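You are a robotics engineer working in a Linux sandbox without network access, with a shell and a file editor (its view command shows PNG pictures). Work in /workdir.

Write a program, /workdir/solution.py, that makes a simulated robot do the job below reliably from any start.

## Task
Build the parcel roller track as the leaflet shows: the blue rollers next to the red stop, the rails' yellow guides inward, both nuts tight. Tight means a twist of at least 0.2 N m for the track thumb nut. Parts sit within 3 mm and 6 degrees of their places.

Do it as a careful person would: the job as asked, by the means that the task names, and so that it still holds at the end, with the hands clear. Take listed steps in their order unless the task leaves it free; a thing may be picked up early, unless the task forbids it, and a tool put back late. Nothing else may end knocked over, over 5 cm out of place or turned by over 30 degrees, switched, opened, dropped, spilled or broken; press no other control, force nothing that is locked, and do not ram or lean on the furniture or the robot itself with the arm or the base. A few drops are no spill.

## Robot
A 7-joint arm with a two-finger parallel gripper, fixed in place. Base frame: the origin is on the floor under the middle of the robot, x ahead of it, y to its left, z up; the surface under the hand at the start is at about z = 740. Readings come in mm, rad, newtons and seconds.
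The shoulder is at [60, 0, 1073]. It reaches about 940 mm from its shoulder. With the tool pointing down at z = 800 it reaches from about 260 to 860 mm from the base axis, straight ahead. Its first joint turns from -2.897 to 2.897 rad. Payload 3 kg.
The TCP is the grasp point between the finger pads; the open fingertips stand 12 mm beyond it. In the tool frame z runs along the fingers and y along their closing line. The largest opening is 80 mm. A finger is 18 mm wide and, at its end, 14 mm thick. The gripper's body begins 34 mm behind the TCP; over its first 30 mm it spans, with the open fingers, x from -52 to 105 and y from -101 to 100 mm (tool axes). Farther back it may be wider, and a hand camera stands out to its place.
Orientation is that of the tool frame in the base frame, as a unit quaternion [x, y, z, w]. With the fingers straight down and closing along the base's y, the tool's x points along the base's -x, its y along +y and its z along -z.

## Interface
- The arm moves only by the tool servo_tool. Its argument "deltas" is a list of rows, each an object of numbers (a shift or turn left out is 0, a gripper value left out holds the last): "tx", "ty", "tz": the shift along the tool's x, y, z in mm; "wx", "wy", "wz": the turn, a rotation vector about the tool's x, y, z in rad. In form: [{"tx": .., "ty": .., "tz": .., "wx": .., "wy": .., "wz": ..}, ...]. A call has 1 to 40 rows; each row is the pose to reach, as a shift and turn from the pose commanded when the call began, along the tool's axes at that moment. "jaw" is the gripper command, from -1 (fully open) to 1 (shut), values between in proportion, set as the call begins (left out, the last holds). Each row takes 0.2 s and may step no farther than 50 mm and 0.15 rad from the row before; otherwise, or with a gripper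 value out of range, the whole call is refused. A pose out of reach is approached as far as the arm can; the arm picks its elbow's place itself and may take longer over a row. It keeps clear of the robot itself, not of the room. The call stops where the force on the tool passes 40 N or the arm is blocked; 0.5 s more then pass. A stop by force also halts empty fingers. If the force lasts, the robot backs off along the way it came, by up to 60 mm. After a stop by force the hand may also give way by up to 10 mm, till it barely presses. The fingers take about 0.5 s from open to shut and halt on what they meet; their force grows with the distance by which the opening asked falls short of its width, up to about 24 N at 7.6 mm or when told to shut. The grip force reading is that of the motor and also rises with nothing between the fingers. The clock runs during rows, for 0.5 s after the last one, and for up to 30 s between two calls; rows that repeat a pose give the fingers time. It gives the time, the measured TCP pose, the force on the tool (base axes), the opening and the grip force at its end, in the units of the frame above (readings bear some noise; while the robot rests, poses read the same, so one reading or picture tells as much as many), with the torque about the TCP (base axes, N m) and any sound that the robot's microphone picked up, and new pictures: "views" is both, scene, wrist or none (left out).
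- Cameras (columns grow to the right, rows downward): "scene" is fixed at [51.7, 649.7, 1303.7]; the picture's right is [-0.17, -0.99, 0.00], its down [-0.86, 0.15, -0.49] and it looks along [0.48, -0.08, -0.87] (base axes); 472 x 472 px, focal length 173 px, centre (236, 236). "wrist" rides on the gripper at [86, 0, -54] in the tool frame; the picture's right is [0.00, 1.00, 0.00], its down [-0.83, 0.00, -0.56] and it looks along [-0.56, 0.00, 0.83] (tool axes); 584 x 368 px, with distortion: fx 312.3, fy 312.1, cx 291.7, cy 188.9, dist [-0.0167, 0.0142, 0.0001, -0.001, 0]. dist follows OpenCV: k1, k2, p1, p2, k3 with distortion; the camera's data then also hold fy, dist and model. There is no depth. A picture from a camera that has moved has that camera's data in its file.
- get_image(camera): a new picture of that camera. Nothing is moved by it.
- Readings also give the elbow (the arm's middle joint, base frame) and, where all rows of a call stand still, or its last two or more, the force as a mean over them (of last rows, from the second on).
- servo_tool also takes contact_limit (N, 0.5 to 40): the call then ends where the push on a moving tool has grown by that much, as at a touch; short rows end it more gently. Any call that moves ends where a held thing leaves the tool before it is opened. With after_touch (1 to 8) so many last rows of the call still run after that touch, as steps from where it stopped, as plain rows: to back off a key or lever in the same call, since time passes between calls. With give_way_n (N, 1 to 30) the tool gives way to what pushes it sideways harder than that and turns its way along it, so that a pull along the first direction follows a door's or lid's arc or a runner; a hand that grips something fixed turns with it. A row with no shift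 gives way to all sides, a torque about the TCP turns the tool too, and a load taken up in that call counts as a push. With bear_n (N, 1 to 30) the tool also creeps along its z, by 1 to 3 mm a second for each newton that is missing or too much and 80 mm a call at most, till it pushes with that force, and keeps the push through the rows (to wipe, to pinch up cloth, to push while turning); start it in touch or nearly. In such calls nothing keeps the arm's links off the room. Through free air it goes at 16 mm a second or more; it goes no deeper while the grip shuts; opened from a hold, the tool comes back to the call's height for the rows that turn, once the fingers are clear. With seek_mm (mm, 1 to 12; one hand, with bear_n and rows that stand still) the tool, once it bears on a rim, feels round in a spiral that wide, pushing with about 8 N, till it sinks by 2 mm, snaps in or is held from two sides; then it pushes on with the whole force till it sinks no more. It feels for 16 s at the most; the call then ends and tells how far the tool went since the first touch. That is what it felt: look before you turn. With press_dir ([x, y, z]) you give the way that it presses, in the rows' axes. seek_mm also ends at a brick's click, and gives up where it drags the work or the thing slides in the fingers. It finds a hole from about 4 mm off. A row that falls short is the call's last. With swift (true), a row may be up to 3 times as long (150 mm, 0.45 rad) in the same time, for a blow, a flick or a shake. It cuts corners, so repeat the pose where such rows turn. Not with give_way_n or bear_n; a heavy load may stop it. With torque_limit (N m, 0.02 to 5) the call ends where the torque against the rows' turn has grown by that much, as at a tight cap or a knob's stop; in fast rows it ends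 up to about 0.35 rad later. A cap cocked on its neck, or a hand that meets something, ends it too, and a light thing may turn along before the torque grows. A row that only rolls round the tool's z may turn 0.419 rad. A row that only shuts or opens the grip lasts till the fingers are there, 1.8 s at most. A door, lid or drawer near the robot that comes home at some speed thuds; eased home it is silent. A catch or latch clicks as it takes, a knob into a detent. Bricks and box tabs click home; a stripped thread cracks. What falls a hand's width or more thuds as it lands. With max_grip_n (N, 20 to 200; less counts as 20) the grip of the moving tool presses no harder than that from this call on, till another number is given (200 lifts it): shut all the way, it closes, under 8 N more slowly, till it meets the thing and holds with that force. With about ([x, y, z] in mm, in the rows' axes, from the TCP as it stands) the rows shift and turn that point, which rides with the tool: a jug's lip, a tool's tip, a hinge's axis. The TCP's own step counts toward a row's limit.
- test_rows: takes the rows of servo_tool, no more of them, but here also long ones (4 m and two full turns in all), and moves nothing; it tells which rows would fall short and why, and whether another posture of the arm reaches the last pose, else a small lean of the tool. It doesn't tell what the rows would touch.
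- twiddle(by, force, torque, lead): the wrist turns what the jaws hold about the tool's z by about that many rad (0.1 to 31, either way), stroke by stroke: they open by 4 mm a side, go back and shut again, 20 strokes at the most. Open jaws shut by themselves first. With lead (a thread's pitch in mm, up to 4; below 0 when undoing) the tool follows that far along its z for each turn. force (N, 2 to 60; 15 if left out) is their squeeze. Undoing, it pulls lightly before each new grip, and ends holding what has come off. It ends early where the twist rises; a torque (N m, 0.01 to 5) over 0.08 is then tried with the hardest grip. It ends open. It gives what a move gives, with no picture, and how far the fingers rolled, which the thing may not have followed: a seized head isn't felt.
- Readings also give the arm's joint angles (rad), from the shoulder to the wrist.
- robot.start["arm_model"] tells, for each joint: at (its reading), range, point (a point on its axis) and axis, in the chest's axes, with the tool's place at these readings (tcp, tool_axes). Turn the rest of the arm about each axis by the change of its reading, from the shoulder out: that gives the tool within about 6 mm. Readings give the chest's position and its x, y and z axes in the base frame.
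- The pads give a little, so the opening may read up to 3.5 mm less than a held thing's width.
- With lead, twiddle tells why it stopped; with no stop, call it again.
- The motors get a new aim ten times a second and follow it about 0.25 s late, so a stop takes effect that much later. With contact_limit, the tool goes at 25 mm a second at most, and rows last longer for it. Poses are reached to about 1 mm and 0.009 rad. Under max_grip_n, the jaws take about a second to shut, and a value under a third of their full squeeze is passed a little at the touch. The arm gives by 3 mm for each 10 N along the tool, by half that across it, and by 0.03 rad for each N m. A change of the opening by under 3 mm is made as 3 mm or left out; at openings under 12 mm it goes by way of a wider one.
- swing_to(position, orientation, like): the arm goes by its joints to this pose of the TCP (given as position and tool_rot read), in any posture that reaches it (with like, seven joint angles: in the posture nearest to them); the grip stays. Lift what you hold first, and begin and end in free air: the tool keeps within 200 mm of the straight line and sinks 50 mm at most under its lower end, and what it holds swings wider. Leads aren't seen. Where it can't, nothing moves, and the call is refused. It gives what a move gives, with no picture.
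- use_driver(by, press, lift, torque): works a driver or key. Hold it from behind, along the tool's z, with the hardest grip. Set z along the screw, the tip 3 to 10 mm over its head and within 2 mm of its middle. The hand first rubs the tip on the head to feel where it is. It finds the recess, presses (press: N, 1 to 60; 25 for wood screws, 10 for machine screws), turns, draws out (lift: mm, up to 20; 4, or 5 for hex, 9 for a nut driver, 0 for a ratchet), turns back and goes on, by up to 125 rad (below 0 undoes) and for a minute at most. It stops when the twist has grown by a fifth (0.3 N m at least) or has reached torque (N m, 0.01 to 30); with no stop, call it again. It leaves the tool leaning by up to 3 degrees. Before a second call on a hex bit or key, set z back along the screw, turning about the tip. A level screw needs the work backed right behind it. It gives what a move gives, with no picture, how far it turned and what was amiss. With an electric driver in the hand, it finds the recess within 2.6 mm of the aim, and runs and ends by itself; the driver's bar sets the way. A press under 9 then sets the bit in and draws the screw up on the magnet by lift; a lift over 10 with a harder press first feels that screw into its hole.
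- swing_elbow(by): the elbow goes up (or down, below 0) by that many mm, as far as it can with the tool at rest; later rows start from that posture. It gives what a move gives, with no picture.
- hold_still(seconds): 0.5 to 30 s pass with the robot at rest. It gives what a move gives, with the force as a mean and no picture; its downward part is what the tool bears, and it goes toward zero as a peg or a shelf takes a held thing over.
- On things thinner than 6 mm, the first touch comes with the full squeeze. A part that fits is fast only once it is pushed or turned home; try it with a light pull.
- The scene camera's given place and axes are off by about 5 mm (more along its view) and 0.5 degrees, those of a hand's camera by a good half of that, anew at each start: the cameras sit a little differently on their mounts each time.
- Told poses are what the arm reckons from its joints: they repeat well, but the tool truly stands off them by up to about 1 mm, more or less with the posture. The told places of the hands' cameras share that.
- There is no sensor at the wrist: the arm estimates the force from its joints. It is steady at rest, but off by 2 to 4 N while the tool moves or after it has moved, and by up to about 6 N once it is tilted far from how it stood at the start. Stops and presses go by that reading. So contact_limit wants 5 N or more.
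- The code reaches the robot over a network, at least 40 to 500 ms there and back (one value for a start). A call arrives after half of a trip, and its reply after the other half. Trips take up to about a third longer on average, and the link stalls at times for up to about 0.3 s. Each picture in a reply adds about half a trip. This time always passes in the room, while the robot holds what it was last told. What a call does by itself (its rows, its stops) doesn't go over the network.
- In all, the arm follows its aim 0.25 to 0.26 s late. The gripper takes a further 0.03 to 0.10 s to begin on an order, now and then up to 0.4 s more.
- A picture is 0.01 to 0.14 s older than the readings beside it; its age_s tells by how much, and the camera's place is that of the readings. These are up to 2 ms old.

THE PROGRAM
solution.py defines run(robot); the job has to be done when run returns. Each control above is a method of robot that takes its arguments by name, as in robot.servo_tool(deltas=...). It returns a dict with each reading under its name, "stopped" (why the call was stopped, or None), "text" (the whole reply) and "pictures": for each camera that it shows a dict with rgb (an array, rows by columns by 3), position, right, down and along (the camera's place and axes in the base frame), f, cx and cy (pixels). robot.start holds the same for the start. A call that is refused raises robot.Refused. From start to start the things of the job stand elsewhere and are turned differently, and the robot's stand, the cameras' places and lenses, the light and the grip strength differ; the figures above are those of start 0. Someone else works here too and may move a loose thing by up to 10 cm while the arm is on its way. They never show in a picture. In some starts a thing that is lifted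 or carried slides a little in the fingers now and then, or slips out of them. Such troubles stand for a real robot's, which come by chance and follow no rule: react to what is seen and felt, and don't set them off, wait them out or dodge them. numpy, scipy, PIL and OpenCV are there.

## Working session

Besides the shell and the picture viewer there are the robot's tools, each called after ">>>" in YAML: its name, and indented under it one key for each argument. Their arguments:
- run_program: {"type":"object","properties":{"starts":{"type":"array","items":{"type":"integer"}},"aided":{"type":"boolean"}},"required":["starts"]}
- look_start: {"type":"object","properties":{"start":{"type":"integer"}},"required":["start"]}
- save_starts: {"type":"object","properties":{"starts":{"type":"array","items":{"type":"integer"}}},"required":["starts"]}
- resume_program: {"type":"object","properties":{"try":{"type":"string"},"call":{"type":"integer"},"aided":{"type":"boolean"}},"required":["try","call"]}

Start 0 reads:
time_s: 0.0
position: [375.1, 415.7, 1031.0]
tool_rot: [0.0, 1.0, 0.0, 0.0]
contact_force: [0.0, 0.0, 0.0]
moment: [0.0, 0.0, 0.0]
width: 80.1
grasp_force: 0.1
joint angles: [0.916, -0.033, 0.005, 2.217, 0.0, 0.958, 0.922]
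elbow: [103.0, 56.9, 1392.0]
chest position: [0.0, -0.0, 1073.0]
chest axes: [[1.0, 0.0, 0.0], [0.0, 1.0, 0.0], [0.0, 0.0, 1.0]]
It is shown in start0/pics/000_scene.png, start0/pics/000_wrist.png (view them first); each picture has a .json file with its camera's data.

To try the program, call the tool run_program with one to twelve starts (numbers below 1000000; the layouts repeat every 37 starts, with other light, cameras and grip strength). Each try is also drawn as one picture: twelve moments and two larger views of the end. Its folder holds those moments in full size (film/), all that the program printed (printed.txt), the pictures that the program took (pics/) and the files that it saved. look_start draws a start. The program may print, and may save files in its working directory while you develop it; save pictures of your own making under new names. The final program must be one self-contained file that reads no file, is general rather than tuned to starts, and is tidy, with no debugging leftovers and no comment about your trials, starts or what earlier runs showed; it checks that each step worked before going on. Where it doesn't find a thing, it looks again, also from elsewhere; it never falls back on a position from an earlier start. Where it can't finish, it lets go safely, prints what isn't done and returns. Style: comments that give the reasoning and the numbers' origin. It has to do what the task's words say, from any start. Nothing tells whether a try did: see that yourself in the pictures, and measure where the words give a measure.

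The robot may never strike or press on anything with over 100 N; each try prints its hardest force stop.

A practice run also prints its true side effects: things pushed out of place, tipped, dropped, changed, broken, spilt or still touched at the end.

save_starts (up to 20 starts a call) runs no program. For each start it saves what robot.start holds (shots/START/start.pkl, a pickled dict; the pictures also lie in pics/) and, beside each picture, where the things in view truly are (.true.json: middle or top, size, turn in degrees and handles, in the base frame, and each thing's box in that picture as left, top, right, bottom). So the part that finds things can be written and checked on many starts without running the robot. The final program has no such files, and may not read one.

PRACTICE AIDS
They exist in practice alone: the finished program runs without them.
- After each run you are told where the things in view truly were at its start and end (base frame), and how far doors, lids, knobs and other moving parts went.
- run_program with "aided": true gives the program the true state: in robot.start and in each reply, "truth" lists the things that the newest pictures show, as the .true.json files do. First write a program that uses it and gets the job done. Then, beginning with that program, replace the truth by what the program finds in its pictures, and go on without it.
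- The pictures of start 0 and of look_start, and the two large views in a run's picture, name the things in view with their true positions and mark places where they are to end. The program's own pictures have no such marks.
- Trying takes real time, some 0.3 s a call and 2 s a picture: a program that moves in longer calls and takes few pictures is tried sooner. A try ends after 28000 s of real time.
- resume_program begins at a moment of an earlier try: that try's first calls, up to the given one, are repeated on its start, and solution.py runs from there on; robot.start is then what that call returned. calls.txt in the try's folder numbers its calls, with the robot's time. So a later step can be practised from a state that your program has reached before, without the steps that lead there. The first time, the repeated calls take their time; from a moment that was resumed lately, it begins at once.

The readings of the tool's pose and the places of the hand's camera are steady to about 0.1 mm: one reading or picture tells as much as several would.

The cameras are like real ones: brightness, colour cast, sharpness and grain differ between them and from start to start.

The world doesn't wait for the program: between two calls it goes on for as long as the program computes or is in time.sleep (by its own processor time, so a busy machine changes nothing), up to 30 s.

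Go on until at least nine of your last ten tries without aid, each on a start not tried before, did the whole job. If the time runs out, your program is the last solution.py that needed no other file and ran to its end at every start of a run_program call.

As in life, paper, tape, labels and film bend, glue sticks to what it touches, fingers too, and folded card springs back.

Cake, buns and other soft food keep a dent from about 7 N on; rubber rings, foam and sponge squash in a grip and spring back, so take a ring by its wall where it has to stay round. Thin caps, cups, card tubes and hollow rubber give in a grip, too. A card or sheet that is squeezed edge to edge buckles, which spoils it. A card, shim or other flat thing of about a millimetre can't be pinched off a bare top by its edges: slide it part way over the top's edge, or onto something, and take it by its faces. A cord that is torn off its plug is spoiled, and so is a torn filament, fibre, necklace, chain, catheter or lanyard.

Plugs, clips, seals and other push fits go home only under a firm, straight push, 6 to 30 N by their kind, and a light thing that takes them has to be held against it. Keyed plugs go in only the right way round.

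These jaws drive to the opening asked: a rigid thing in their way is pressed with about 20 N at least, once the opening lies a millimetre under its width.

```bash
cd /workdir; ls -laR . | head -50; cat start0/pics/*.json; nproc; python3 -c "import cv2, scipy, numpy; print(cv2.__version__, scipy.__version__, numpy.__version__)"
```

```text
.:
total 16
drwxr-xr-x  4 agent agent 4096 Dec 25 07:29 .
drwxr-xr-x 22 root  root  4096 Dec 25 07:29 ..
drwxr-xr-x  2 agent agent 4096 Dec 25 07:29 pics
drwxr-xr-x  3 agent agent 4096 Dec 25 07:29 start0

./pics:
total 8
drwxr-xr-x 2 agent agent 4096 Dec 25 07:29 .
drwxr-xr-x 4 agent agent 4096 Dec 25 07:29 ..

./start0:
total 12
drwxr-xr-x 3 agent agent 4096 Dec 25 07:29 .
drwxr-xr-x 4 agent agent 4096 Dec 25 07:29 ..
drwxr-xr-x 2 agent agent 4096 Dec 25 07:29 pics

./start0/pics:
total 676
drwxr-xr-x 2 agent agent   4096 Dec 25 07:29 .
drwxr-xr-x 3 agent agent   4096 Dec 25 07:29 ..
-rw-r--r-- 1 agent agent    195 Jan  1  1970 000_scene.json
-rw-r--r-- 1 agent agent 383896 Jan  1  1970 000_scene.png
-rw-r--r-- 1 agent agent    267 Jan  1  1970 000_wrist.json
-rw-r--r-- 1 agent agent 289329 Jan  1  1970 000_wrist.png
{"position": [51.7, 649.7, 1303.7], "right": [-0.1677, -0.9858, 0.0], "down": [-0.8616, 0.1466, -0.486], "along": [0.4791, -0.0815, -0.8739], "f": 173.0, "cx": 236.0, "cy": 236.0, "age_s": 0.096}{"position": [289.1, 414.9, 1084.2], "right": [0.0, 1.0, 0.0012], "down": [0.8274, -0.0007, 0.5615], "along": [0.5615, 0.001, -0.8274], "f": 312.3, "cx": 291.7, "cy": 188.9, "fy": 312.1, "dist": [-0.0167, 0.0142, 0.0001, -0.001, 0], "model": "radial", "age_s": 0.084}2
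4.12.0 1.16.1 2.3.5
```

View /workdir/start0/pics/000_scene.png

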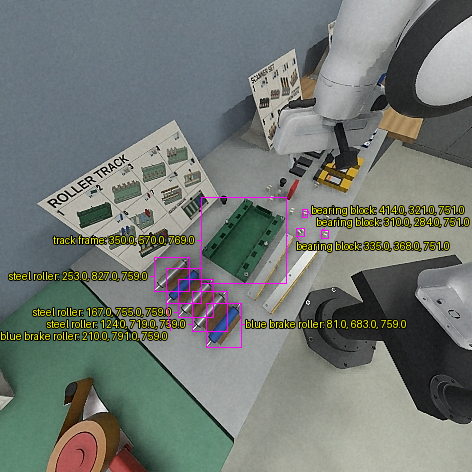

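View /workdir/start0/pics/000_wrist.png

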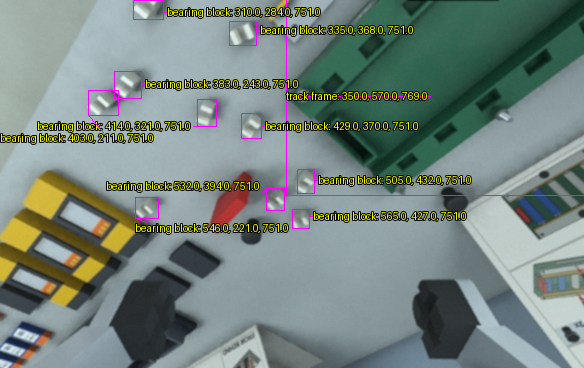

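>>> save_starts:
  starts: [0,1,2,3,4,5,6,7,8,9,10,11,12,13,14,15,16,17,18,19]

```text
shots/0: start.pkl, pics/000_scene.true.json, pics/000_wrist.true.json
shots/1: start.pkl, pics/000_scene.true.json, pics/000_wrist.true.json
shots/2: start.pkl, pics/000_scene.true.json, pics/000_wrist.true.json
shots/3: start.pkl, pics/000_scene.true.json, pics/000_wrist.true.json
shots/4: start.pkl, pics/000_scene.true.json, pics/000_wrist.true.json
shots/5: start.pkl, pics/000_scene.true.json, pics/000_wrist.true.json
shots/6: start.pkl, pics/000_scene.true.json, pics/000_wrist.true.json
shots/7: start.pkl, pics/000_scene.true.json, pics/000_wrist.true.json
shots/8: start.pkl, pics/000_scene.true.json, pics/000_wrist.true.json
shots/9: start.pkl, pics/000_scene.true.json, pics/000_wrist.true.json
shots/10: start.pkl, pics/000_scene.true.json, pics/000_wrist.true.json
shots/11: start.pkl, pics/000_scene.true.json, pics/000_wrist.true.json
shots/12: start.pkl, pics/000_scene.true.json, pics/000_wrist.true.json
shots/13: start.pkl, pics/000_scene.true.json, pics/000_wrist.true.json
shots/14: start.pkl, pics/000_scene.true.json, pics/000_wrist.true.json
shots/15: start.pkl, pics/000_scene.true.json, pics/000_wrist.true.json
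shots/16: start.pkl, pics/000_scene.true.json, pics/000_wrist.true.json
shots/17: start.pkl, pics/000_scene.true.json, pics/000_wrist.true.json
shots/18: start.pkl, pics/000_scene.true.json, pics/000_wrist.true.json
shots/19: start.pkl, pics/000_scene.true.json, pics/000_wrist.true.json
```

>>> look_start:
  start: 1

```text
time_s: 0.0
position: [469.0, 195.2, 1089.0]
tool_rot: [0.0, 1.0, 0.0, -0.001]
contact_force: [0.0, 0.0, 0.0]
moment: [0.0, 0.0, 0.0]
width: 79.9
grasp_force: 0.1
joint angles: [0.436, -0.297, 0.009, 2.346, 0.003, 1.094, 0.443]
elbow: [48.1, -5.1, 1398.8]
chest position: [-0.1, 0.1, 1073.0]
chest axes: [[1.0, 0.0, 0.0], [0.0, 1.0, 0.0], [0.0, 0.0, 1.0]]
pictures: runs/002_start1/pics/000_scene.png, runs/002_start1/pics/000_wrist.png
```

```bash
cd /workdir; cat shots/0/pics/000_scene.true.json; echo; cat shots/0/pics/000_wrist.true.json; echo; ls shots/0/pics; python3 -c "
import pickle
d=pickle.load(open('shots/0/start.pkl','rb'))
for k,v in d.items():
    if k=='pictures':
        for c,p in v.items(): print(c,{a:(b if a!='rgb' else b.shape) for a,b in p.items()})
    else: print(k,v)
"
```

```text
{"time_s": 0.0, "things": [{"name": "track frame", "centre": [350.0, 570.0, 769.0], "size": [284.0, 178.0, 58.0], "yaw": -43.0, "tilt": 0, "foot_top_z": [740.0, 798.0], "box": [201, 197, 286, 283]}, {"name": "bearing block", "centre": [310.0, 284.0, 751.0], "size": [20.0, 12.0, 22.0], "yaw": -42.0, "tilt": 0, "foot_top_z": [740.0, 762.0], "box": [321, 230, 328, 238]}, {"name": "bearing block", "centre": [383.0, 243.0, 751.0], "size": [20.0, 12.0, 22.0], "yaw": -43.0, "tilt": 0, "foot_top_z": [740.0, 762.0]}, {"name": "bearing block", "centre": [546.0, 221.0, 751.0], "size": [20.0, 12.0, 22.0], "yaw": -63.0, "tilt": 0, "foot_top_z": [740.0, 762.0]}, {"name":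 "bearing block", "centre": [335.0, 368.0, 751.0], "size": [20.0, 12.0, 22.0], "yaw": -68.0, "tilt": 0, "foot_top_z": [740.0, 762.0], "box": [296, 228, 304, 236]}, {"name": "bearing block", "centre": [414.0, 321.0, 751.0], "size": [20.0, 12.0, 22.0], "yaw": -24.0, "tilt": 0, "foot_top_z": [740.0, 762.0], "box": [302, 209, 307, 217]}, {"name": "bearing block", "centre": [403.0, 211.0, 751.0], "size": [20.0, 12.0, 22.0], "yaw": -54.0, "tilt": 0, "foot_top_z": [740.0, 762.0]}, {"name": "bearing block", "centre": [505.0, 432.0, 751.0], "size": [20.0, 12.0, 22.0], "yaw": -35.0, "tilt": 0, "foot_top_z": [740.0, 762.0]}, {"name": "bearing block", "centre": [532.0, 394.0, 751.0], "size": [20.0, 12.0, 22.0], "yaw": -53.0, "tilt": 0, "foot_top_z": [740.0, 762.0]}, {"name": "bearing block", "centre": [565.0, 427.0, 751.0], "size": [20.0, 12.0, 22.0], "yaw": -65.0, "tilt": 0, "foot_top_z": [740.0, 762.0]}, {"name": "bearing block", "centre": [429.0, 370.0, 751.0], "size": [20.0, 12.0, 22.0], "yaw": -38.0, "tilt": 0, "foot_top_z": [740.0, 762.0]}, {"name": "steel roller", "centre": [124.0, 719.0, 759.0], "size": [26.0, 139.0, 26.0], "yaw": 40.0, "tilt": 0, "foot_top_z": [746.0, 772.0], "box": [192, 291, 227, 331]}, {"name": "steel roller", "centre": [167.0, 755.0, 759.0], "size": [26.0, 139.0, 26.0], "yaw": 40.0, "tilt": 0, "foot_top_z": [746.0, 772.0], "box": [178, 279, 213, 317]}, {"name": "steel roller", "centre": [253.0, 827.0, 759.0], "size": [26.0, 139.0, 26.0], "yaw": 40.0, "tilt": 0, "foot_top_z": [746.0, 772.0], "box": [154, 257, 189, 291]}, {"name": "blue brake roller", "centre": [81.0, 683.0, 759.0], "size": [26.0, 139.0, 26.0], "yaw": 40.0, "tilt": 0, "foot_top_z": [746.0, 772.0], "box": [206, 303, 241, 347]}, {"name": "blue brake roller", "centre": [210.0, 791.0, 759.0],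 "size": [26.0, 139.0, 26.0], "yaw": 40.0, "tilt": 0, "foot_top_z": [746.0, 772.0], "box": [166, 268, 201, 303]}]}
{"time_s": 0.0, "things": [{"name": "track frame", "centre": [350.0, 570.0, 769.0], "size": [284.0, 178.0, 58.0], "yaw": -43.0, "tilt": 0, "foot_top_z": [740.0, 798.0], "box": [286, -1, 590, 195]}, {"name": "bearing block", "centre": [310.0, 284.0, 751.0], "size": [20.0, 12.0, 22.0], "yaw": -42.0, "tilt": 0, "foot_top_z": [740.0, 762.0], "box": [133, 0, 163, 19]}, {"name": "bearing block", "centre": [383.0, 243.0, 751.0], "size": [20.0, 12.0, 22.0], "yaw": -43.0, "tilt": 0, "foot_top_z": [740.0, 762.0], "box": [114, 71, 141, 98]}, {"name": "bearing block", "centre": [546.0, 221.0, 751.0], "size": [20.0, 12.0, 22.0], "yaw": -63.0, "tilt": 0, "foot_top_z": [740.0, 762.0], "box": [135, 197, 158, 218]}, {"name": "bearing block", "centre": [335.0, 368.0, 751.0], "size": [20.0, 12.0, 22.0], "yaw": -68.0, "tilt": 0, "foot_top_z": [740.0, 762.0], "box": [229, 21, 256, 45]}, {"name": "bearing block", "centre": [414.0, 321.0, 751.0], "size": [20.0, 12.0, 22.0], "yaw": -24.0, "tilt": 0, "foot_top_z": [740.0, 762.0], "box": [197, 99, 216, 126]}, {"name": "bearing block", "centre": [403.0, 211.0, 751.0], "size": [20.0, 12.0, 22.0], "yaw": -54.0, "tilt": 0, "foot_top_z": [740.0, 762.0], "box": [88, 90, 118, 115]}, {"name": "bearing block", "centre": [505.0, 432.0, 751.0], "size": [20.0, 12.0, 22.0], "yaw": -35.0, "tilt": 0, "foot_top_z": [740.0, 762.0], "box": [297, 169, 314, 193]}, {"name": "bearing block", "centre": [532.0, 394.0, 751.0], "size": [20.0, 12.0, 22.0], "yaw": -53.0, "tilt": 0, "foot_top_z": [740.0, 762.0], "box": [266, 188, 284, 210]}, {"name": "bearing block", "centre": [565.0, 427.0, 751.0], "size": [20.0, 12.0, 22.0], "yaw": -65.0, "tilt": 0, "foot_top_z":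 [740.0, 762.0], "box": [292, 209, 309, 228]}, {"name": "bearing block", "centre": [429.0, 370.0, 751.0], "size": [20.0, 12.0, 22.0], "yaw": -38.0, "tilt": 0, "foot_top_z": [740.0, 762.0], "box": [241, 113, 261, 138]}, {"name": "steel roller", "centre": [124.0, 719.0, 759.0], "size": [26.0, 139.0, 26.0], "yaw": 40.0, "tilt": 0, "foot_top_z": [746.0, 772.0]}, {"name": "steel roller", "centre": [167.0, 755.0, 759.0], "size": [26.0, 139.0, 26.0], "yaw": 40.0, "tilt": 0, "foot_top_z": [746.0, 772.0]}, {"name": "steel roller", "centre": [253.0, 827.0, 759.0], "size": [26.0, 139.0, 26.0], "yaw": 40.0, "tilt": 0, "foot_top_z": [746.0, 772.0]}, {"name": "blue brake roller", "centre": [81.0, 683.0, 759.0], "size": [26.0, 139.0, 26.0], "yaw": 40.0, "tilt": 0, "foot_top_z": [746.0, 772.0]}, {"name": "blue brake roller", "centre": [210.0, 791.0, 759.0], "size": [26.0, 139.0, 26.0], "yaw": 40.0, "tilt": 0, "foot_top_z": [746.0, 772.0]}]}
000_scene.json
000_scene.png
000_scene.true.json
000_wrist.json
000_wrist.png
000_wrist.true.json
stopped None
text time_s: 0.0
position: [375.1, 415.7, 1031.0]
tool_rot: [0.0, 1.0, 0.0, 0.0]
contact_force: [0.0, 0.0, 0.0]
moment: [0.0, 0.0, 0.0]
width: 80.1
grasp_force: 0.1
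joint angles: [0.916, -0.033, 0.005, 2.217, 0.0, 0.958, 0.922]
elbow: [103.0, 56.9, 1392.0]
chest position: [0.0, -0.0, 1073.0]
chest axes: [[1.0, 0.0, 0.0], [0.0, 1.0, 0.0], [0.0, 0.0, 1.0]]
time_s 0.0
position [375.1, 415.7, 1031.0]
tool_rot [0.0, 1.0, 0.0, 0.0]
contact_force [0.0, 0.0, 0.0]
moment [0.0, 0.0, 0.0]
width 80.1
grasp_force 0.1
joint angles [0.916, -0.033, 0.005, 2.217, 0.0, 0.958, 0.922]
elbow [103.0, 56.9, 1392.0]
chest position [0.0, -0.0, 1073.0]
chest axes [[1.0, 0.0, 0.0], [0.0, 1.0, 0.0], [0.0, 0.0, 1.0]]
scene {'position': array([  51.7,  649.7, 1303.7]), 'right': array([-0.1677, -0.9858,  0.    ]), 'down': array([-0.8616,  0.1466, -0.486 ]), 'along': array([ 0.4791, -0.0815, -0.8739]), 'f': 173.0, 'cx': 236.0, 'cy': 236.0, 'age_s': 0.096, 'rgb': (472, 472, 3)}
wrist {'position': array([ 289.1,  414.9, 1084.2]), 'right': array([0.    , 1.    , 0.0012]), 'down': array([ 8.274e-01, -7.000e-04,  5.615e-01]), 'along': array([ 0.5615,  0.001 , -0.8274]), 'f': 312.3, 'cx': 291.7, 'cy': 188.9, 'fy': 312.1, 'dist': array([-0.0167,  0.0142,  0.0001, -0.001 ,  0.    ]), 'model': 'radial', 'age_s': 0.084, 'rgb': (368, 584, 3)}
arm_model {'at': [0.91612, -0.03281, 0.00593, 2.21674, 0.00035, 0.95784, 0.92171], 'range': [[-2.86234, 2.86234], [-1.72788, 1.72788], [-2.86234, 2.86234], [0.10472, 3.03687], [-2.86234, 2.86234], [-0.57596, 3.12414], [-3.64774, 2.07694]], 'point': [[60.0, 0.0, 0.0], [60.0, 0.0, 0.0], [53.7, -8.2, 315.8], [103.5, 57.5, 318.5], [322.0, 345.5, 165.0], [322.0, 345.5, 165.0], [375.1, 415.6, 58.0]], 'axis': [[0.0, 0.0, 1.0], [-0.7932, 0.6089, 0.0], [-0.02, -0.0261, 0.9995], [-0.7968, 0.6043, -0.0002], [0.4943, 0.6516, -0.5755], [-0.7967, 0.6044, 0.0], [-0.0001, -0.0001, -1.0]], 'slides': [False, False, False, False, False, False, False], 'tcp':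 [375.1, 415.6, -42.0], 'tool_axes': [[-1.0, 0.0, 0.0001], [0.0, 1.0, -0.0001], [-0.0001, -0.0001, -1.0]]}
```

View /workdir/runs/002_start1/pics/000_scene.png

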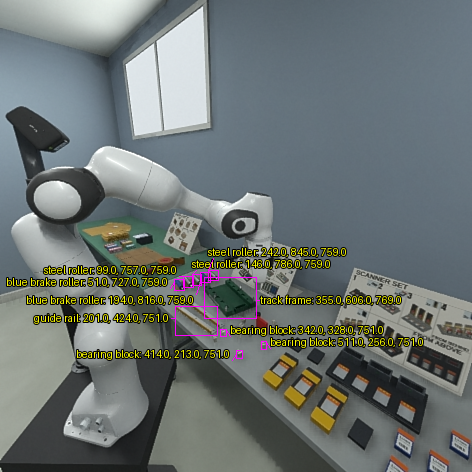

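View /workdir/runs/002_start1/pics/000_wrist.png

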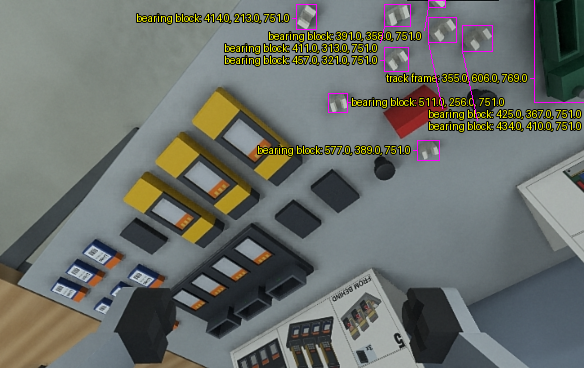

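```bash
cd /workdir; mkdir -p tmp; cat > tmp/sheet.py <<'E'
import pickle, cv2, numpy as np, json
for cam,cols in (('scene',4),('wrist',3)):
    ims=[]
    for s in range(20):
        d=pickle.load(open(f'shots/{s}/start.pkl','rb'))
        im=d['pictures'][cam]['rgb'][:,:,::-1].copy()
        cv2.putText(im,str(s),(5,25),0,0.9,(0,0,255),2)
        ims.append(cv2.resize(im,(472,472)) if cam=='scene' else cv2.resize(im,(584,368)))
    for k in range(0,20,12):
        sub=ims[k:k+12]
        while len(sub)%cols: sub.append(np.zeros_like(ims[0]))
        cv2.imwrite(f'tmp/sheet_{cam}_{k}.png',np.vstack([np.hstack(sub[i:i+cols]) for i in range(0,len(sub),cols)]))
for s in range(20):
    d=pickle.load(open(f'shots/{s}/start.pkl','rb'))
    p=d['pictures']
    print(s,d['position'],d['tool_rot'],p['scene']['position'],p['scene']['f'],p['scene']['rgb'].shape,p['wrist']['f'],p['wrist']['rgb'].shape, (p['wrist']['position']-d['position']).round(1), p['wrist']['along'])
    T={}
    for c in ('scene','wrist'):
        for t in json.load(open(f'shots/{s}/pics/000_{c}.true.json'))['things']:
            T[(t['name'],tuple(t['centre']))]=t
    for (n,c),t in sorted(T.items()):
        if n not in('bearing block',): print('    ',n,c,t['size'],t['yaw'],t['foot_top_z'],{k:v for k,v in t.items() if k not in('name','centre','size','yaw','foot_top_z','box','tilt')})
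E
python3 tmp/sheet.py
```

```text
0 [375.1, 415.7, 1031.0] [0.0, 1.0, 0.0, 0.0] [  51.7  649.7 1303.7] 173.0 (472, 472, 3) 312.3 (368, 584, 3) [-86.   -0.8  53.2] [ 0.5615  0.001  -0.8274]
     blue brake roller (81.0, 683.0, 759.0) [26.0, 139.0, 26.0] 40.0 [746.0, 772.0] {}
     blue brake roller (210.0, 791.0, 759.0) [26.0, 139.0, 26.0] 40.0 [746.0, 772.0] {}
     steel roller (124.0, 719.0, 759.0) [26.0, 139.0, 26.0] 40.0 [746.0, 772.0] {}
     steel roller (167.0, 755.0, 759.0) [26.0, 139.0, 26.0] 40.0 [746.0, 772.0] {}
     steel roller (253.0, 827.0, 759.0) [26.0, 139.0, 26.0] 40.0 [746.0, 772.0] {}
     track frame (350.0, 570.0, 769.0) [284.0, 178.0, 58.0] -43.0 [740.0, 798.0] {}
1 [469.0, 195.2, 1089.0] [0.0, 1.0, 0.0, -0.001] [ 399.9 -496.6 1465.7] 229.7 (472, 472, 3) 312.3 (368, 584, 3) [-86.6  -0.8  53.5] [ 5.621e-01  4.000e-04 -8.271e-01]
     blue brake roller (51.0, 727.0, 759.0) [26.0, 139.0, 26.0] 32.0 [746.0, 772.0] {}
     blue brake roller (194.0, 816.0, 759.0) [26.0, 139.0, 26.0] 32.0 [746.0, 772.0] {}
     guide rail (201.0, 424.0, 751.0) [270.0, 34.0, 22.0] -42.0 [740.0, 762.0] {}
     steel roller (99.0, 757.0, 759.0) [26.0, 139.0, 26.0] 32.0 [746.0, 772.0] {}
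     steel roller (146.0, 786.0, 759.0) [26.0, 139.0, 26.0] 32.0 [746.0, 772.0] {}
     steel roller (242.0, 845.0, 759.0) [26.0, 139.0, 26.0] 32.0 [746.0, 772.0] {}
     track frame (355.0, 606.0, 769.0) [284.0, 178.0, 58.0] -59.0 [740.0, 798.0] {}
2 [249.1, 364.2, 993.7] [0.0, 1.0, 0.0, 0.0] [ 399.1  499.8 1463.4] 208.8 (472, 472, 3) 312.3 (368, 584, 3) [-86.6  -0.6  53.4] [ 5.621e-01  3.000e-04 -8.271e-01]
     blue brake roller (1.0, 631.0, 759.0) [26.0, 139.0, 26.0] 56.0 [746.0, 772.0] {}
     blue brake roller (96.0, 770.0, 759.0) [26.0, 139.0, 26.0] 56.0 [746.0, 772.0] {}
     steel roller (33.0, 677.0, 759.0) [26.0, 139.0, 26.0] 56.0 [746.0, 772.0] {}
     steel roller (64.0, 724.0, 759.0) [26.0, 139.0, 26.0] 56.0 [746.0, 772.0] {}
     steel roller (127.0, 816.0, 759.0) [26.0, 139.0, 26.0] 56.0 [746.0, 772.0] {}
     track frame (384.0, 609.0, 769.0) [284.0, 178.0, 58.0] -42.0 [740.0, 798.0] {}
3 [229.8, 468.5, 1052.7] [0.001, 1.0, 0.0, 0.0] [ 399.2  650.1 1463.3] 181.1 (472, 472, 3) 312.3 (368, 584, 3) [-85.9   1.1  53.6] [ 0.5627 -0.0021 -0.8267]
     blue brake roller (-19.0, 659.0, 759.0) [26.0, 139.0, 26.0] 42.0 [746.0, 772.0] {}
     blue brake roller (105.0, 772.0, 759.0) [26.0, 139.0, 26.0] 42.0 [746.0, 772.0] {}
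     steel roller (22.0, 697.0, 759.0) [26.0, 139.0, 26.0] 42.0 [746.0, 772.0] {}
     steel roller (64.0, 735.0, 759.0) [26.0, 139.0, 26.0] 42.0 [746.0, 772.0] {}
     steel roller (147.0, 810.0, 759.0) [26.0, 139.0, 26.0] 42.0 [746.0, 772.0] {}
     track frame (348.0, 604.0, 769.0) [284.0, 178.0, 58.0] -53.0 [740.0, 798.0] {}
4 [337.9, 446.0, 1056.8] [-0.001, 1.0, -0.001, 0.0] [ 220.7 -497.2 1464.7] 226.4 (472, 472, 3) 312.3 (368, 584, 3) [-86.9  -0.4  53.1] [ 0.5625 -0.001  -0.8268]
     blue brake roller (1.0, 608.0, 759.0) [26.0, 139.0, 26.0] 52.0 [746.0, 772.0] {}
     blue brake roller (104.0, 741.0, 759.0) [26.0, 139.0, 26.0] 52.0 [746.0, 772.0] {}
     steel roller (35.0, 653.0, 759.0) [26.0, 139.0, 26.0] 52.0 [746.0, 772.0] {}
     steel roller (69.0, 697.0, 759.0) [26.0, 139.0, 26.0] 52.0 [746.0, 772.0] {}
     steel roller (138.0, 786.0, 759.0) [26.0, 139.0, 26.0] 52.0 [746.0, 772.0] {}
     track frame (313.0, 596.0, 769.0) [284.0, 178.0, 58.0] -43.0 [740.0, 798.0] {}
5 [402.2, 81.9, 1077.3] [0.0, 1.0, 0.0, -0.001] [ 219.9  648.3 1463.8] 158.2 (472, 472, 3) 312.3 (368, 584, 3) [-85.7   0.4  53.7] [ 5.615e-01  6.000e-04 -8.275e-01]
     blue brake roller (-32.0, 648.0, 759.0) [26.0, 139.0, 26.0] 33.0 [746.0, 772.0] {}
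     blue brake roller (110.0, 739.0, 759.0) [26.0, 139.0, 26.0] 33.0 [746.0, 772.0] {}
     guide rail (131.0, 460.0, 751.0) [270.0, 34.0, 22.0] -46.0 [740.0, 762.0] {}
     steel roller (15.0, 678.0, 759.0) [26.0, 139.0, 26.0] 33.0 [746.0, 772.0] {}
     steel roller (62.0, 709.0, 759.0) [26.0, 139.0, 26.0] 33.0 [746.0, 772.0] {}
     steel roller (157.0, 769.0, 759.0) [26.0, 139.0, 26.0] 33.0 [746.0, 772.0] {}
     track frame (337.0, 590.0, 769.0) [284.0, 178.0, 58.0] -43.0 [740.0, 798.0] {}
6 [346.9, 439.4, 1048.6] [0.0, 1.0, 0.0, 0.0] [ 399.   648.5 1303.7] 200.7 (472, 472, 3) 312.3 (368, 584, 3) [-87.   -0.3  53.4] [ 0.5632  0.002  -0.8263]
     blue brake roller (18.0, 592.0, 759.0) [26.0, 139.0, 26.0] 52.0 [746.0, 772.0] {}
     blue brake roller (121.0, 725.0, 759.0) [26.0, 139.0, 26.0] 52.0 [746.0, 772.0] {}
     steel roller (53.0, 636.0, 759.0) [26.0, 139.0, 26.0] 52.0 [746.0, 772.0] {}
     steel roller (87.0, 681.0, 759.0) [26.0, 139.0, 26.0] 52.0 [746.0, 772.0] {}
     steel roller (155.0, 769.0, 759.0) [26.0, 139.0, 26.0] 52.0 [746.0, 772.0] {}
     track frame (350.0, 607.0, 769.0) [284.0, 178.0, 58.0] -38.0 [740.0, 798.0] {}
7 [238.5, 374.2, 1027.6] [0.0, 1.0, 0.0, 0.0] [ 398.8  649.4 1463.5] 176.3 (472, 472, 3) 312.3 (368, 584, 3) [-85.6  -0.7  53.3] [ 5.614e-01 -3.000e-04 -8.275e-01]
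     blue brake roller (-18.0, 651.0, 759.0) [26.0, 139.0, 26.0] 33.0 [746.0, 772.0] {}
     blue brake roller (124.0, 741.0, 759.0) [26.0, 139.0, 26.0] 33.0 [746.0, 772.0] {}
     steel roller (29.0, 681.0, 759.0) [26.0, 139.0, 26.0] 33.0 [746.0, 772.0] {}
     steel roller (77.0, 711.0, 759.0) [26.0, 139.0, 26.0] 33.0 [746.0, 772.0] {}
     steel roller (171.0, 772.0, 759.0) [26.0, 139.0, 26.0] 33.0 [746.0, 772.0] {}
     track frame (349.0, 575.0, 769.0) [284.0, 178.0, 58.0] -48.0 [740.0, 798.0] {}
8 [400.4, 157.5, 1005.2] [0.0, 1.0, 0.0, -0.001] [  51.7  649.9 1463.7] 158.2 (472, 472, 3) 312.3 (368, 584, 3) [-86.7   0.5  53.6] [ 0.562   0.     -0.8271]
     blue brake roller (-24.0, 657.0, 759.0) [26.0, 139.0, 26.0] 22.0 [746.0, 772.0] {}
     blue brake roller (132.0, 718.0, 759.0) [26.0, 139.0, 26.0] 22.0 [746.0, 772.0] {}
     steel roller (28.0, 677.0, 759.0) [26.0, 139.0, 26.0] 22.0 [746.0, 772.0] {}
     steel roller (80.0, 698.0, 759.0) [26.0, 139.0, 26.0] 22.0 [746.0, 772.0] {}
     steel roller (184.0, 739.0, 759.0) [26.0, 139.0, 26.0] 22.0 [746.0, 772.0] {}
     track frame (373.0, 576.0, 769.0) [284.0, 178.0, 58.0] -46.0 [740.0, 798.0] {}
9 [-25.6, 483.7, 1055.1] [0.0, 1.0, 0.0, 0.0] [ 399.   648.8 1463.7] 186.4 (472, 472, 3) 312.3 (368, 584, 3) [-85.4  -0.1  53.1] [ 5.624e-01 -1.000e-04 -8.269e-01]
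     blue brake roller (17.0, 642.0, 759.0) [26.0, 139.0, 26.0] 39.0 [746.0, 772.0] {}
     blue brake roller (148.0, 748.0, 759.0) [26.0, 139.0, 26.0] 39.0 [746.0, 772.0] {}
     steel roller (61.0, 677.0, 759.0) [26.0, 139.0, 26.0] 39.0 [746.0, 772.0] {}
     steel roller (104.0, 713.0, 759.0) [26.0, 139.0, 26.0] 39.0 [746.0, 772.0] {}
     steel roller (191.0, 783.0, 759.0) [26.0, 139.0, 26.0] 39.0 [746.0, 772.0] {}
     track frame (355.0, 569.0, 769.0) [284.0, 178.0, 58.0] -40.0 [740.0, 798.0] {}
10 [-63.5, 439.5, 995.6] [0.0, 1.0, 0.0, 0.0] [ 399.   648.9 1463.6] 215.8 (472, 472, 3) 312.3 (368, 584, 3) [-87.    0.4  53.4] [ 5.614e-01 -4.000e-04 -8.276e-01]
     blue brake roller (13.0, 708.0, 759.0) [26.0, 139.0, 26.0] 31.0 [746.0, 772.0] {}
     blue brake roller (158.0, 794.0, 759.0) [26.0, 139.0, 26.0] 31.0 [746.0, 772.0] {}
     steel roller (62.0, 737.0, 759.0) [26.0, 139.0, 26.0] 31.0 [746.0, 772.0] {}
     steel roller (110.0, 765.0, 759.0) [26.0, 139.0, 26.0] 31.0 [746.0, 772.0] {}
     steel roller (206.0, 822.0, 759.0) [26.0, 139.0, 26.0] 31.0 [746.0, 772.0] {}
     track frame (372.0, 603.0, 769.0) [284.0, 178.0, 58.0] -57.0 [740.0, 798.0] {}
11 [396.2, 395.6, 1034.1] [0.001, 1.0, 0.0, 0.0] [  51.3  500.  1463.5] 236.9 (472, 472, 3) 312.3 (368, 584, 3) [-85.4  -0.1  53.4] [ 5.620e-01  6.000e-04 -8.272e-01]
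     blue brake roller (84.0, 677.0, 759.0) [26.0, 139.0, 26.0] 55.0 [746.0, 772.0] {}
     blue brake roller (180.0, 814.0, 759.0) [26.0, 139.0, 26.0] 55.0 [746.0, 772.0] {}
     steel roller (116.0, 723.0, 759.0) [26.0, 139.0, 26.0] 55.0 [746.0, 772.0] {}
     steel roller (148.0, 769.0, 759.0) [26.0, 139.0, 26.0] 55.0 [746.0, 772.0] {}
     steel roller (212.0, 860.0, 759.0) [26.0, 139.0, 26.0] 55.0 [746.0, 772.0] {}
     track frame (370.0, 595.0, 769.0) [284.0, 178.0, 58.0] -56.0 [740.0, 798.0] {}
12 [49.6, 498.4, 1050.7] [0.0, 1.0, 0.0, 0.0] [ 398.8  649.1 1463.6] 209.3 (472, 472, 3) 312.3 (368, 584, 3) [-85.3  -0.2  53.4] [ 5.625e-01 -7.000e-04 -8.268e-01]
     blue brake roller (-6.0, 686.0, 759.0) [26.0, 139.0, 26.0] 35.0 [746.0, 772.0] {}
     blue brake roller (132.0, 782.0, 759.0) [26.0, 139.0, 26.0] 35.0 [746.0, 772.0] {}
     steel roller (40.0, 718.0, 759.0) [26.0, 139.0, 26.0] 35.0 [746.0, 772.0] {}
     steel roller (86.0, 750.0, 759.0) [26.0, 139.0, 26.0] 35.0 [746.0, 772.0] {}
     steel roller (178.0, 814.0, 759.0) [26.0, 139.0, 26.0] 35.0 [746.0, 772.0] {}
     track frame (351.0, 597.0, 769.0) [284.0, 178.0, 58.0] -35.0 [740.0, 798.0] {}
13 [190.9, 502.7, 1045.8] [-0.001, 1.0, 0.0, 0.0] [ 399.   500.2 1303.4] 158.2 (472, 472, 3) 312.3 (368, 584, 3) [-87.    0.4  53.6] [ 5.619e-01 -6.000e-04 -8.272e-01]
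     blue brake roller (-16.0, 651.0, 759.0) [26.0, 139.0, 26.0] 45.0 [746.0, 772.0] {}
     blue brake roller (102.0, 770.0, 759.0) [26.0, 139.0, 26.0] 45.0 [746.0, 772.0] {}
     steel roller (23.0, 691.0, 759.0) [26.0, 139.0, 26.0] 45.0 [746.0, 772.0] {}
     steel roller (63.0, 730.0, 759.0) [26.0, 139.0, 26.0] 45.0 [746.0, 772.0] {}
     steel roller (142.0, 810.0, 759.0) [26.0, 139.0, 26.0] 45.0 [746.0, 772.0] {}
     track frame (379.0, 612.0, 769.0) [284.0, 178.0, 58.0] -42.0 [740.0, 798.0] {}
14 [446.0, 100.3, 1046.8] [0.0, 1.0, 0.0, 0.0] [  51.6  649.3 1303.7] 158.2 (472, 472, 3) 312.3 (368, 584, 3) [-86.8  -0.6  53.6] [ 0.5623  0.     -0.827 ]
     blue brake roller (29.0, 642.0, 759.0) [26.0, 139.0, 26.0] 46.0 [746.0, 772.0] {}
     blue brake roller (145.0, 764.0, 759.0) [26.0, 139.0, 26.0] 46.0 [746.0, 772.0] {}
     guide rail (165.0, 424.0, 751.0) [270.0, 34.0, 22.0] -44.0 [740.0, 762.0] {}
     guide rail (213.0, 483.0, 751.0) [270.0, 34.0, 22.0] -43.0 [740.0, 762.0] {}
     red end stop (563.0, 356.0, 771.0) [14.0, 60.0, 63.0] 35.0 [740.0, 803.0] {}
     steel roller (68.0, 683.0, 759.0) [26.0, 139.0, 26.0] 46.0 [746.0, 772.0] {}
     steel roller (106.0, 723.0, 759.0) [26.0, 139.0, 26.0] 46.0 [746.0, 772.0] {}
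     steel roller (184.0, 805.0, 759.0) [26.0, 139.0, 26.0] 46.0 [746.0, 772.0] {}
     track frame (342.0, 586.0, 769.0) [284.0, 178.0, 58.0] -40.0 [740.0, 798.0] {}
15 [101.8, 360.9, 1071.9] [0.0, 1.0, 0.0, 0.0] [ 398.8  648.3 1303.9] 166.7 (472, 472, 3) 312.3 (368, 584, 3) [-86.8  -0.2  53.1] [ 0.5624 -0.0011 -0.8269]
     blue brake roller (46.0, 643.0, 759.0) [26.0, 139.0, 26.0] 58.0 [746.0, 772.0] {}
     blue brake roller (135.0, 786.0, 759.0) [26.0, 139.0, 26.0] 58.0 [746.0, 772.0] {}
     steel roller (76.0, 691.0, 759.0) [26.0, 139.0, 26.0] 58.0 [746.0, 772.0] {}
     steel roller (105.0, 738.0, 759.0) [26.0, 139.0, 26.0] 58.0 [746.0, 772.0] {}
     steel roller (165.0, 833.0, 759.0) [26.0, 139.0, 26.0] 58.0 [746.0, 772.0] {}
     track frame (339.0, 615.0, 769.0) [284.0, 178.0, 58.0] -47.0 [740.0, 798.0] {}
16 [392.4, -212.9, 985.1] [-0.001, 1.0, 0.0, 0.0] [  51.5  498.6 1463.9] 189.6 (472, 472, 3) 312.3 (368, 584, 3) [-85.4   0.   53.6] [ 0.5625  0.0015 -0.8268]
     blue brake roller (542.0, 479.0, 759.0) [26.0, 139.0, 26.0] 2.0 [746.0, 772.0] {}
     blue brake roller (710.0, 486.0, 759.0) [26.0, 139.0, 26.0] 2.0 [746.0, 772.0] {}
     guide rail (451.0, 150.0, 751.0) [270.0, 34.0, 22.0] -90.0 [740.0, 762.0] {}
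     steel roller (598.0, 481.0, 759.0) [26.0, 139.0, 26.0] 2.0 [746.0, 772.0] {}
     steel roller (654.0, 484.0, 759.0) [26.0, 139.0, 26.0] 2.0 [746.0, 772.0] {}
     steel roller (766.0, 488.0, 759.0) [26.0, 139.0, 26.0] 2.0 [746.0, 772.0] {}
     track frame (677.0, 177.0, 769.0) [284.0, 178.0, 58.0] -76.0 [740.0, 798.0] {}
17 [0.3, 389.5, 1087.9] [0.0, 1.0, 0.0, 0.0] [ 398.6  500.2 1463.5] 177.9 (472, 472, 3) 312.3 (368, 584, 3) [-86.3   0.9  53.5] [ 0.5626 -0.     -0.8268]
     blue brake roller (88.0, 675.0, 759.0) [26.0, 139.0, 26.0] 50.0 [746.0, 772.0] {}
     blue brake roller (196.0, 803.0, 759.0) [26.0, 139.0, 26.0] 50.0 [746.0, 772.0] {}
     steel roller (124.0, 718.0, 759.0) [26.0, 139.0, 26.0] 50.0 [746.0, 772.0] {}
     steel roller (160.0, 760.0, 759.0) [26.0, 139.0, 26.0] 50.0 [746.0, 772.0] {}
     steel roller (233.0, 846.0, 759.0) [26.0, 139.0, 26.0] 50.0 [746.0, 772.0] {}
     track frame (349.0, 577.0, 769.0) [284.0, 178.0, 58.0] -37.0 [740.0, 798.0] {}
18 [509.2, 145.9, 988.9] [-0.001, 1.0, 0.0, 0.0] [  51.2  499.7 1463.5] 193.5 (472, 472, 3) 312.3 (368, 584, 3) [-85.5  -0.6  53.1] [ 0.5619  0.0018 -0.8271]
     blue brake roller (-14.0, 638.0, 759.0) [26.0, 139.0, 26.0] 32.0 [746.0, 772.0] {}
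     blue brake roller (129.0, 727.0, 759.0) [26.0, 139.0, 26.0] 32.0 [746.0, 772.0] {}
     guide rail (212.0, 403.0, 751.0) [270.0, 34.0, 22.0] -52.0 [740.0, 762.0] {}
     guide rail (244.0, 517.0, 751.0) [270.0, 34.0, 22.0] -41.0 [740.0, 762.0] {}
     hand scanner (564.0, 140.0, 751.0) [56.0, 150.0, 22.0] -43.0 [740.0, 762.0] {}
     hand scanner (628.0, 76.0, 751.0) [56.0, 150.0, 22.0] -46.0 [740.0, 762.0] {}
     red end stop (550.0, 350.0, 771.0) [14.0, 60.0, 63.0] 35.0 [740.0, 803.0] {}
     steel roller (33.0, 668.0, 759.0) [26.0, 139.0, 26.0] 32.0 [746.0, 772.0] {}
     steel roller (81.0, 697.0, 759.0) [26.0, 139.0, 26.0] 32.0 [746.0, 772.0] {}
     steel roller (176.0, 756.0, 759.0) [26.0, 139.0, 26.0] 32.0 [746.0, 772.0] {}
     track frame (374.0, 603.0, 769.0) [284.0, 178.0, 58.0] -47.0 [740.0, 798.0] {}
     track thumb nut (554.0, 490.0, 756.0) [27.0, 27.0, 32.0] -20.0 [740.0, 772.0] {}
     track thumb nut (665.0, 465.0, 756.0) [27.0, 27.0, 32.0] -54.0 [740.0, 772.0] {}
19 [267.0, 488.8, 997.2] [0.0, 1.0, -0.001, -0.001] [ 399.1 -647.1 1465. ] 185.9 (472, 472, 3) 312.3 (368, 584, 3) [-86.4  -0.2  53.6] [ 0.5618 -0.0024 -0.8272]
     blue brake roller (24.0, 623.0, 759.0) [26.0, 139.0, 26.0] 51.0 [746.0, 772.0] {}
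     blue brake roller (130.0, 754.0, 759.0) [26.0, 139.0, 26.0] 51.0 [746.0, 772.0] {}
     steel roller (59.0, 667.0, 759.0) [26.0, 139.0, 26.0] 51.0 [746.0, 772.0] {}
     steel roller (94.0, 710.0, 759.0) [26.0, 139.0, 26.0] 51.0 [746.0, 772.0] {}
     steel roller (165.0, 797.0, 759.0) [26.0, 139.0, 26.0] 51.0 [746.0, 772.0] {}
     track frame (337.0, 617.0, 769.0) [284.0, 178.0, 58.0] -42.0 [740.0, 798.0] {}
```

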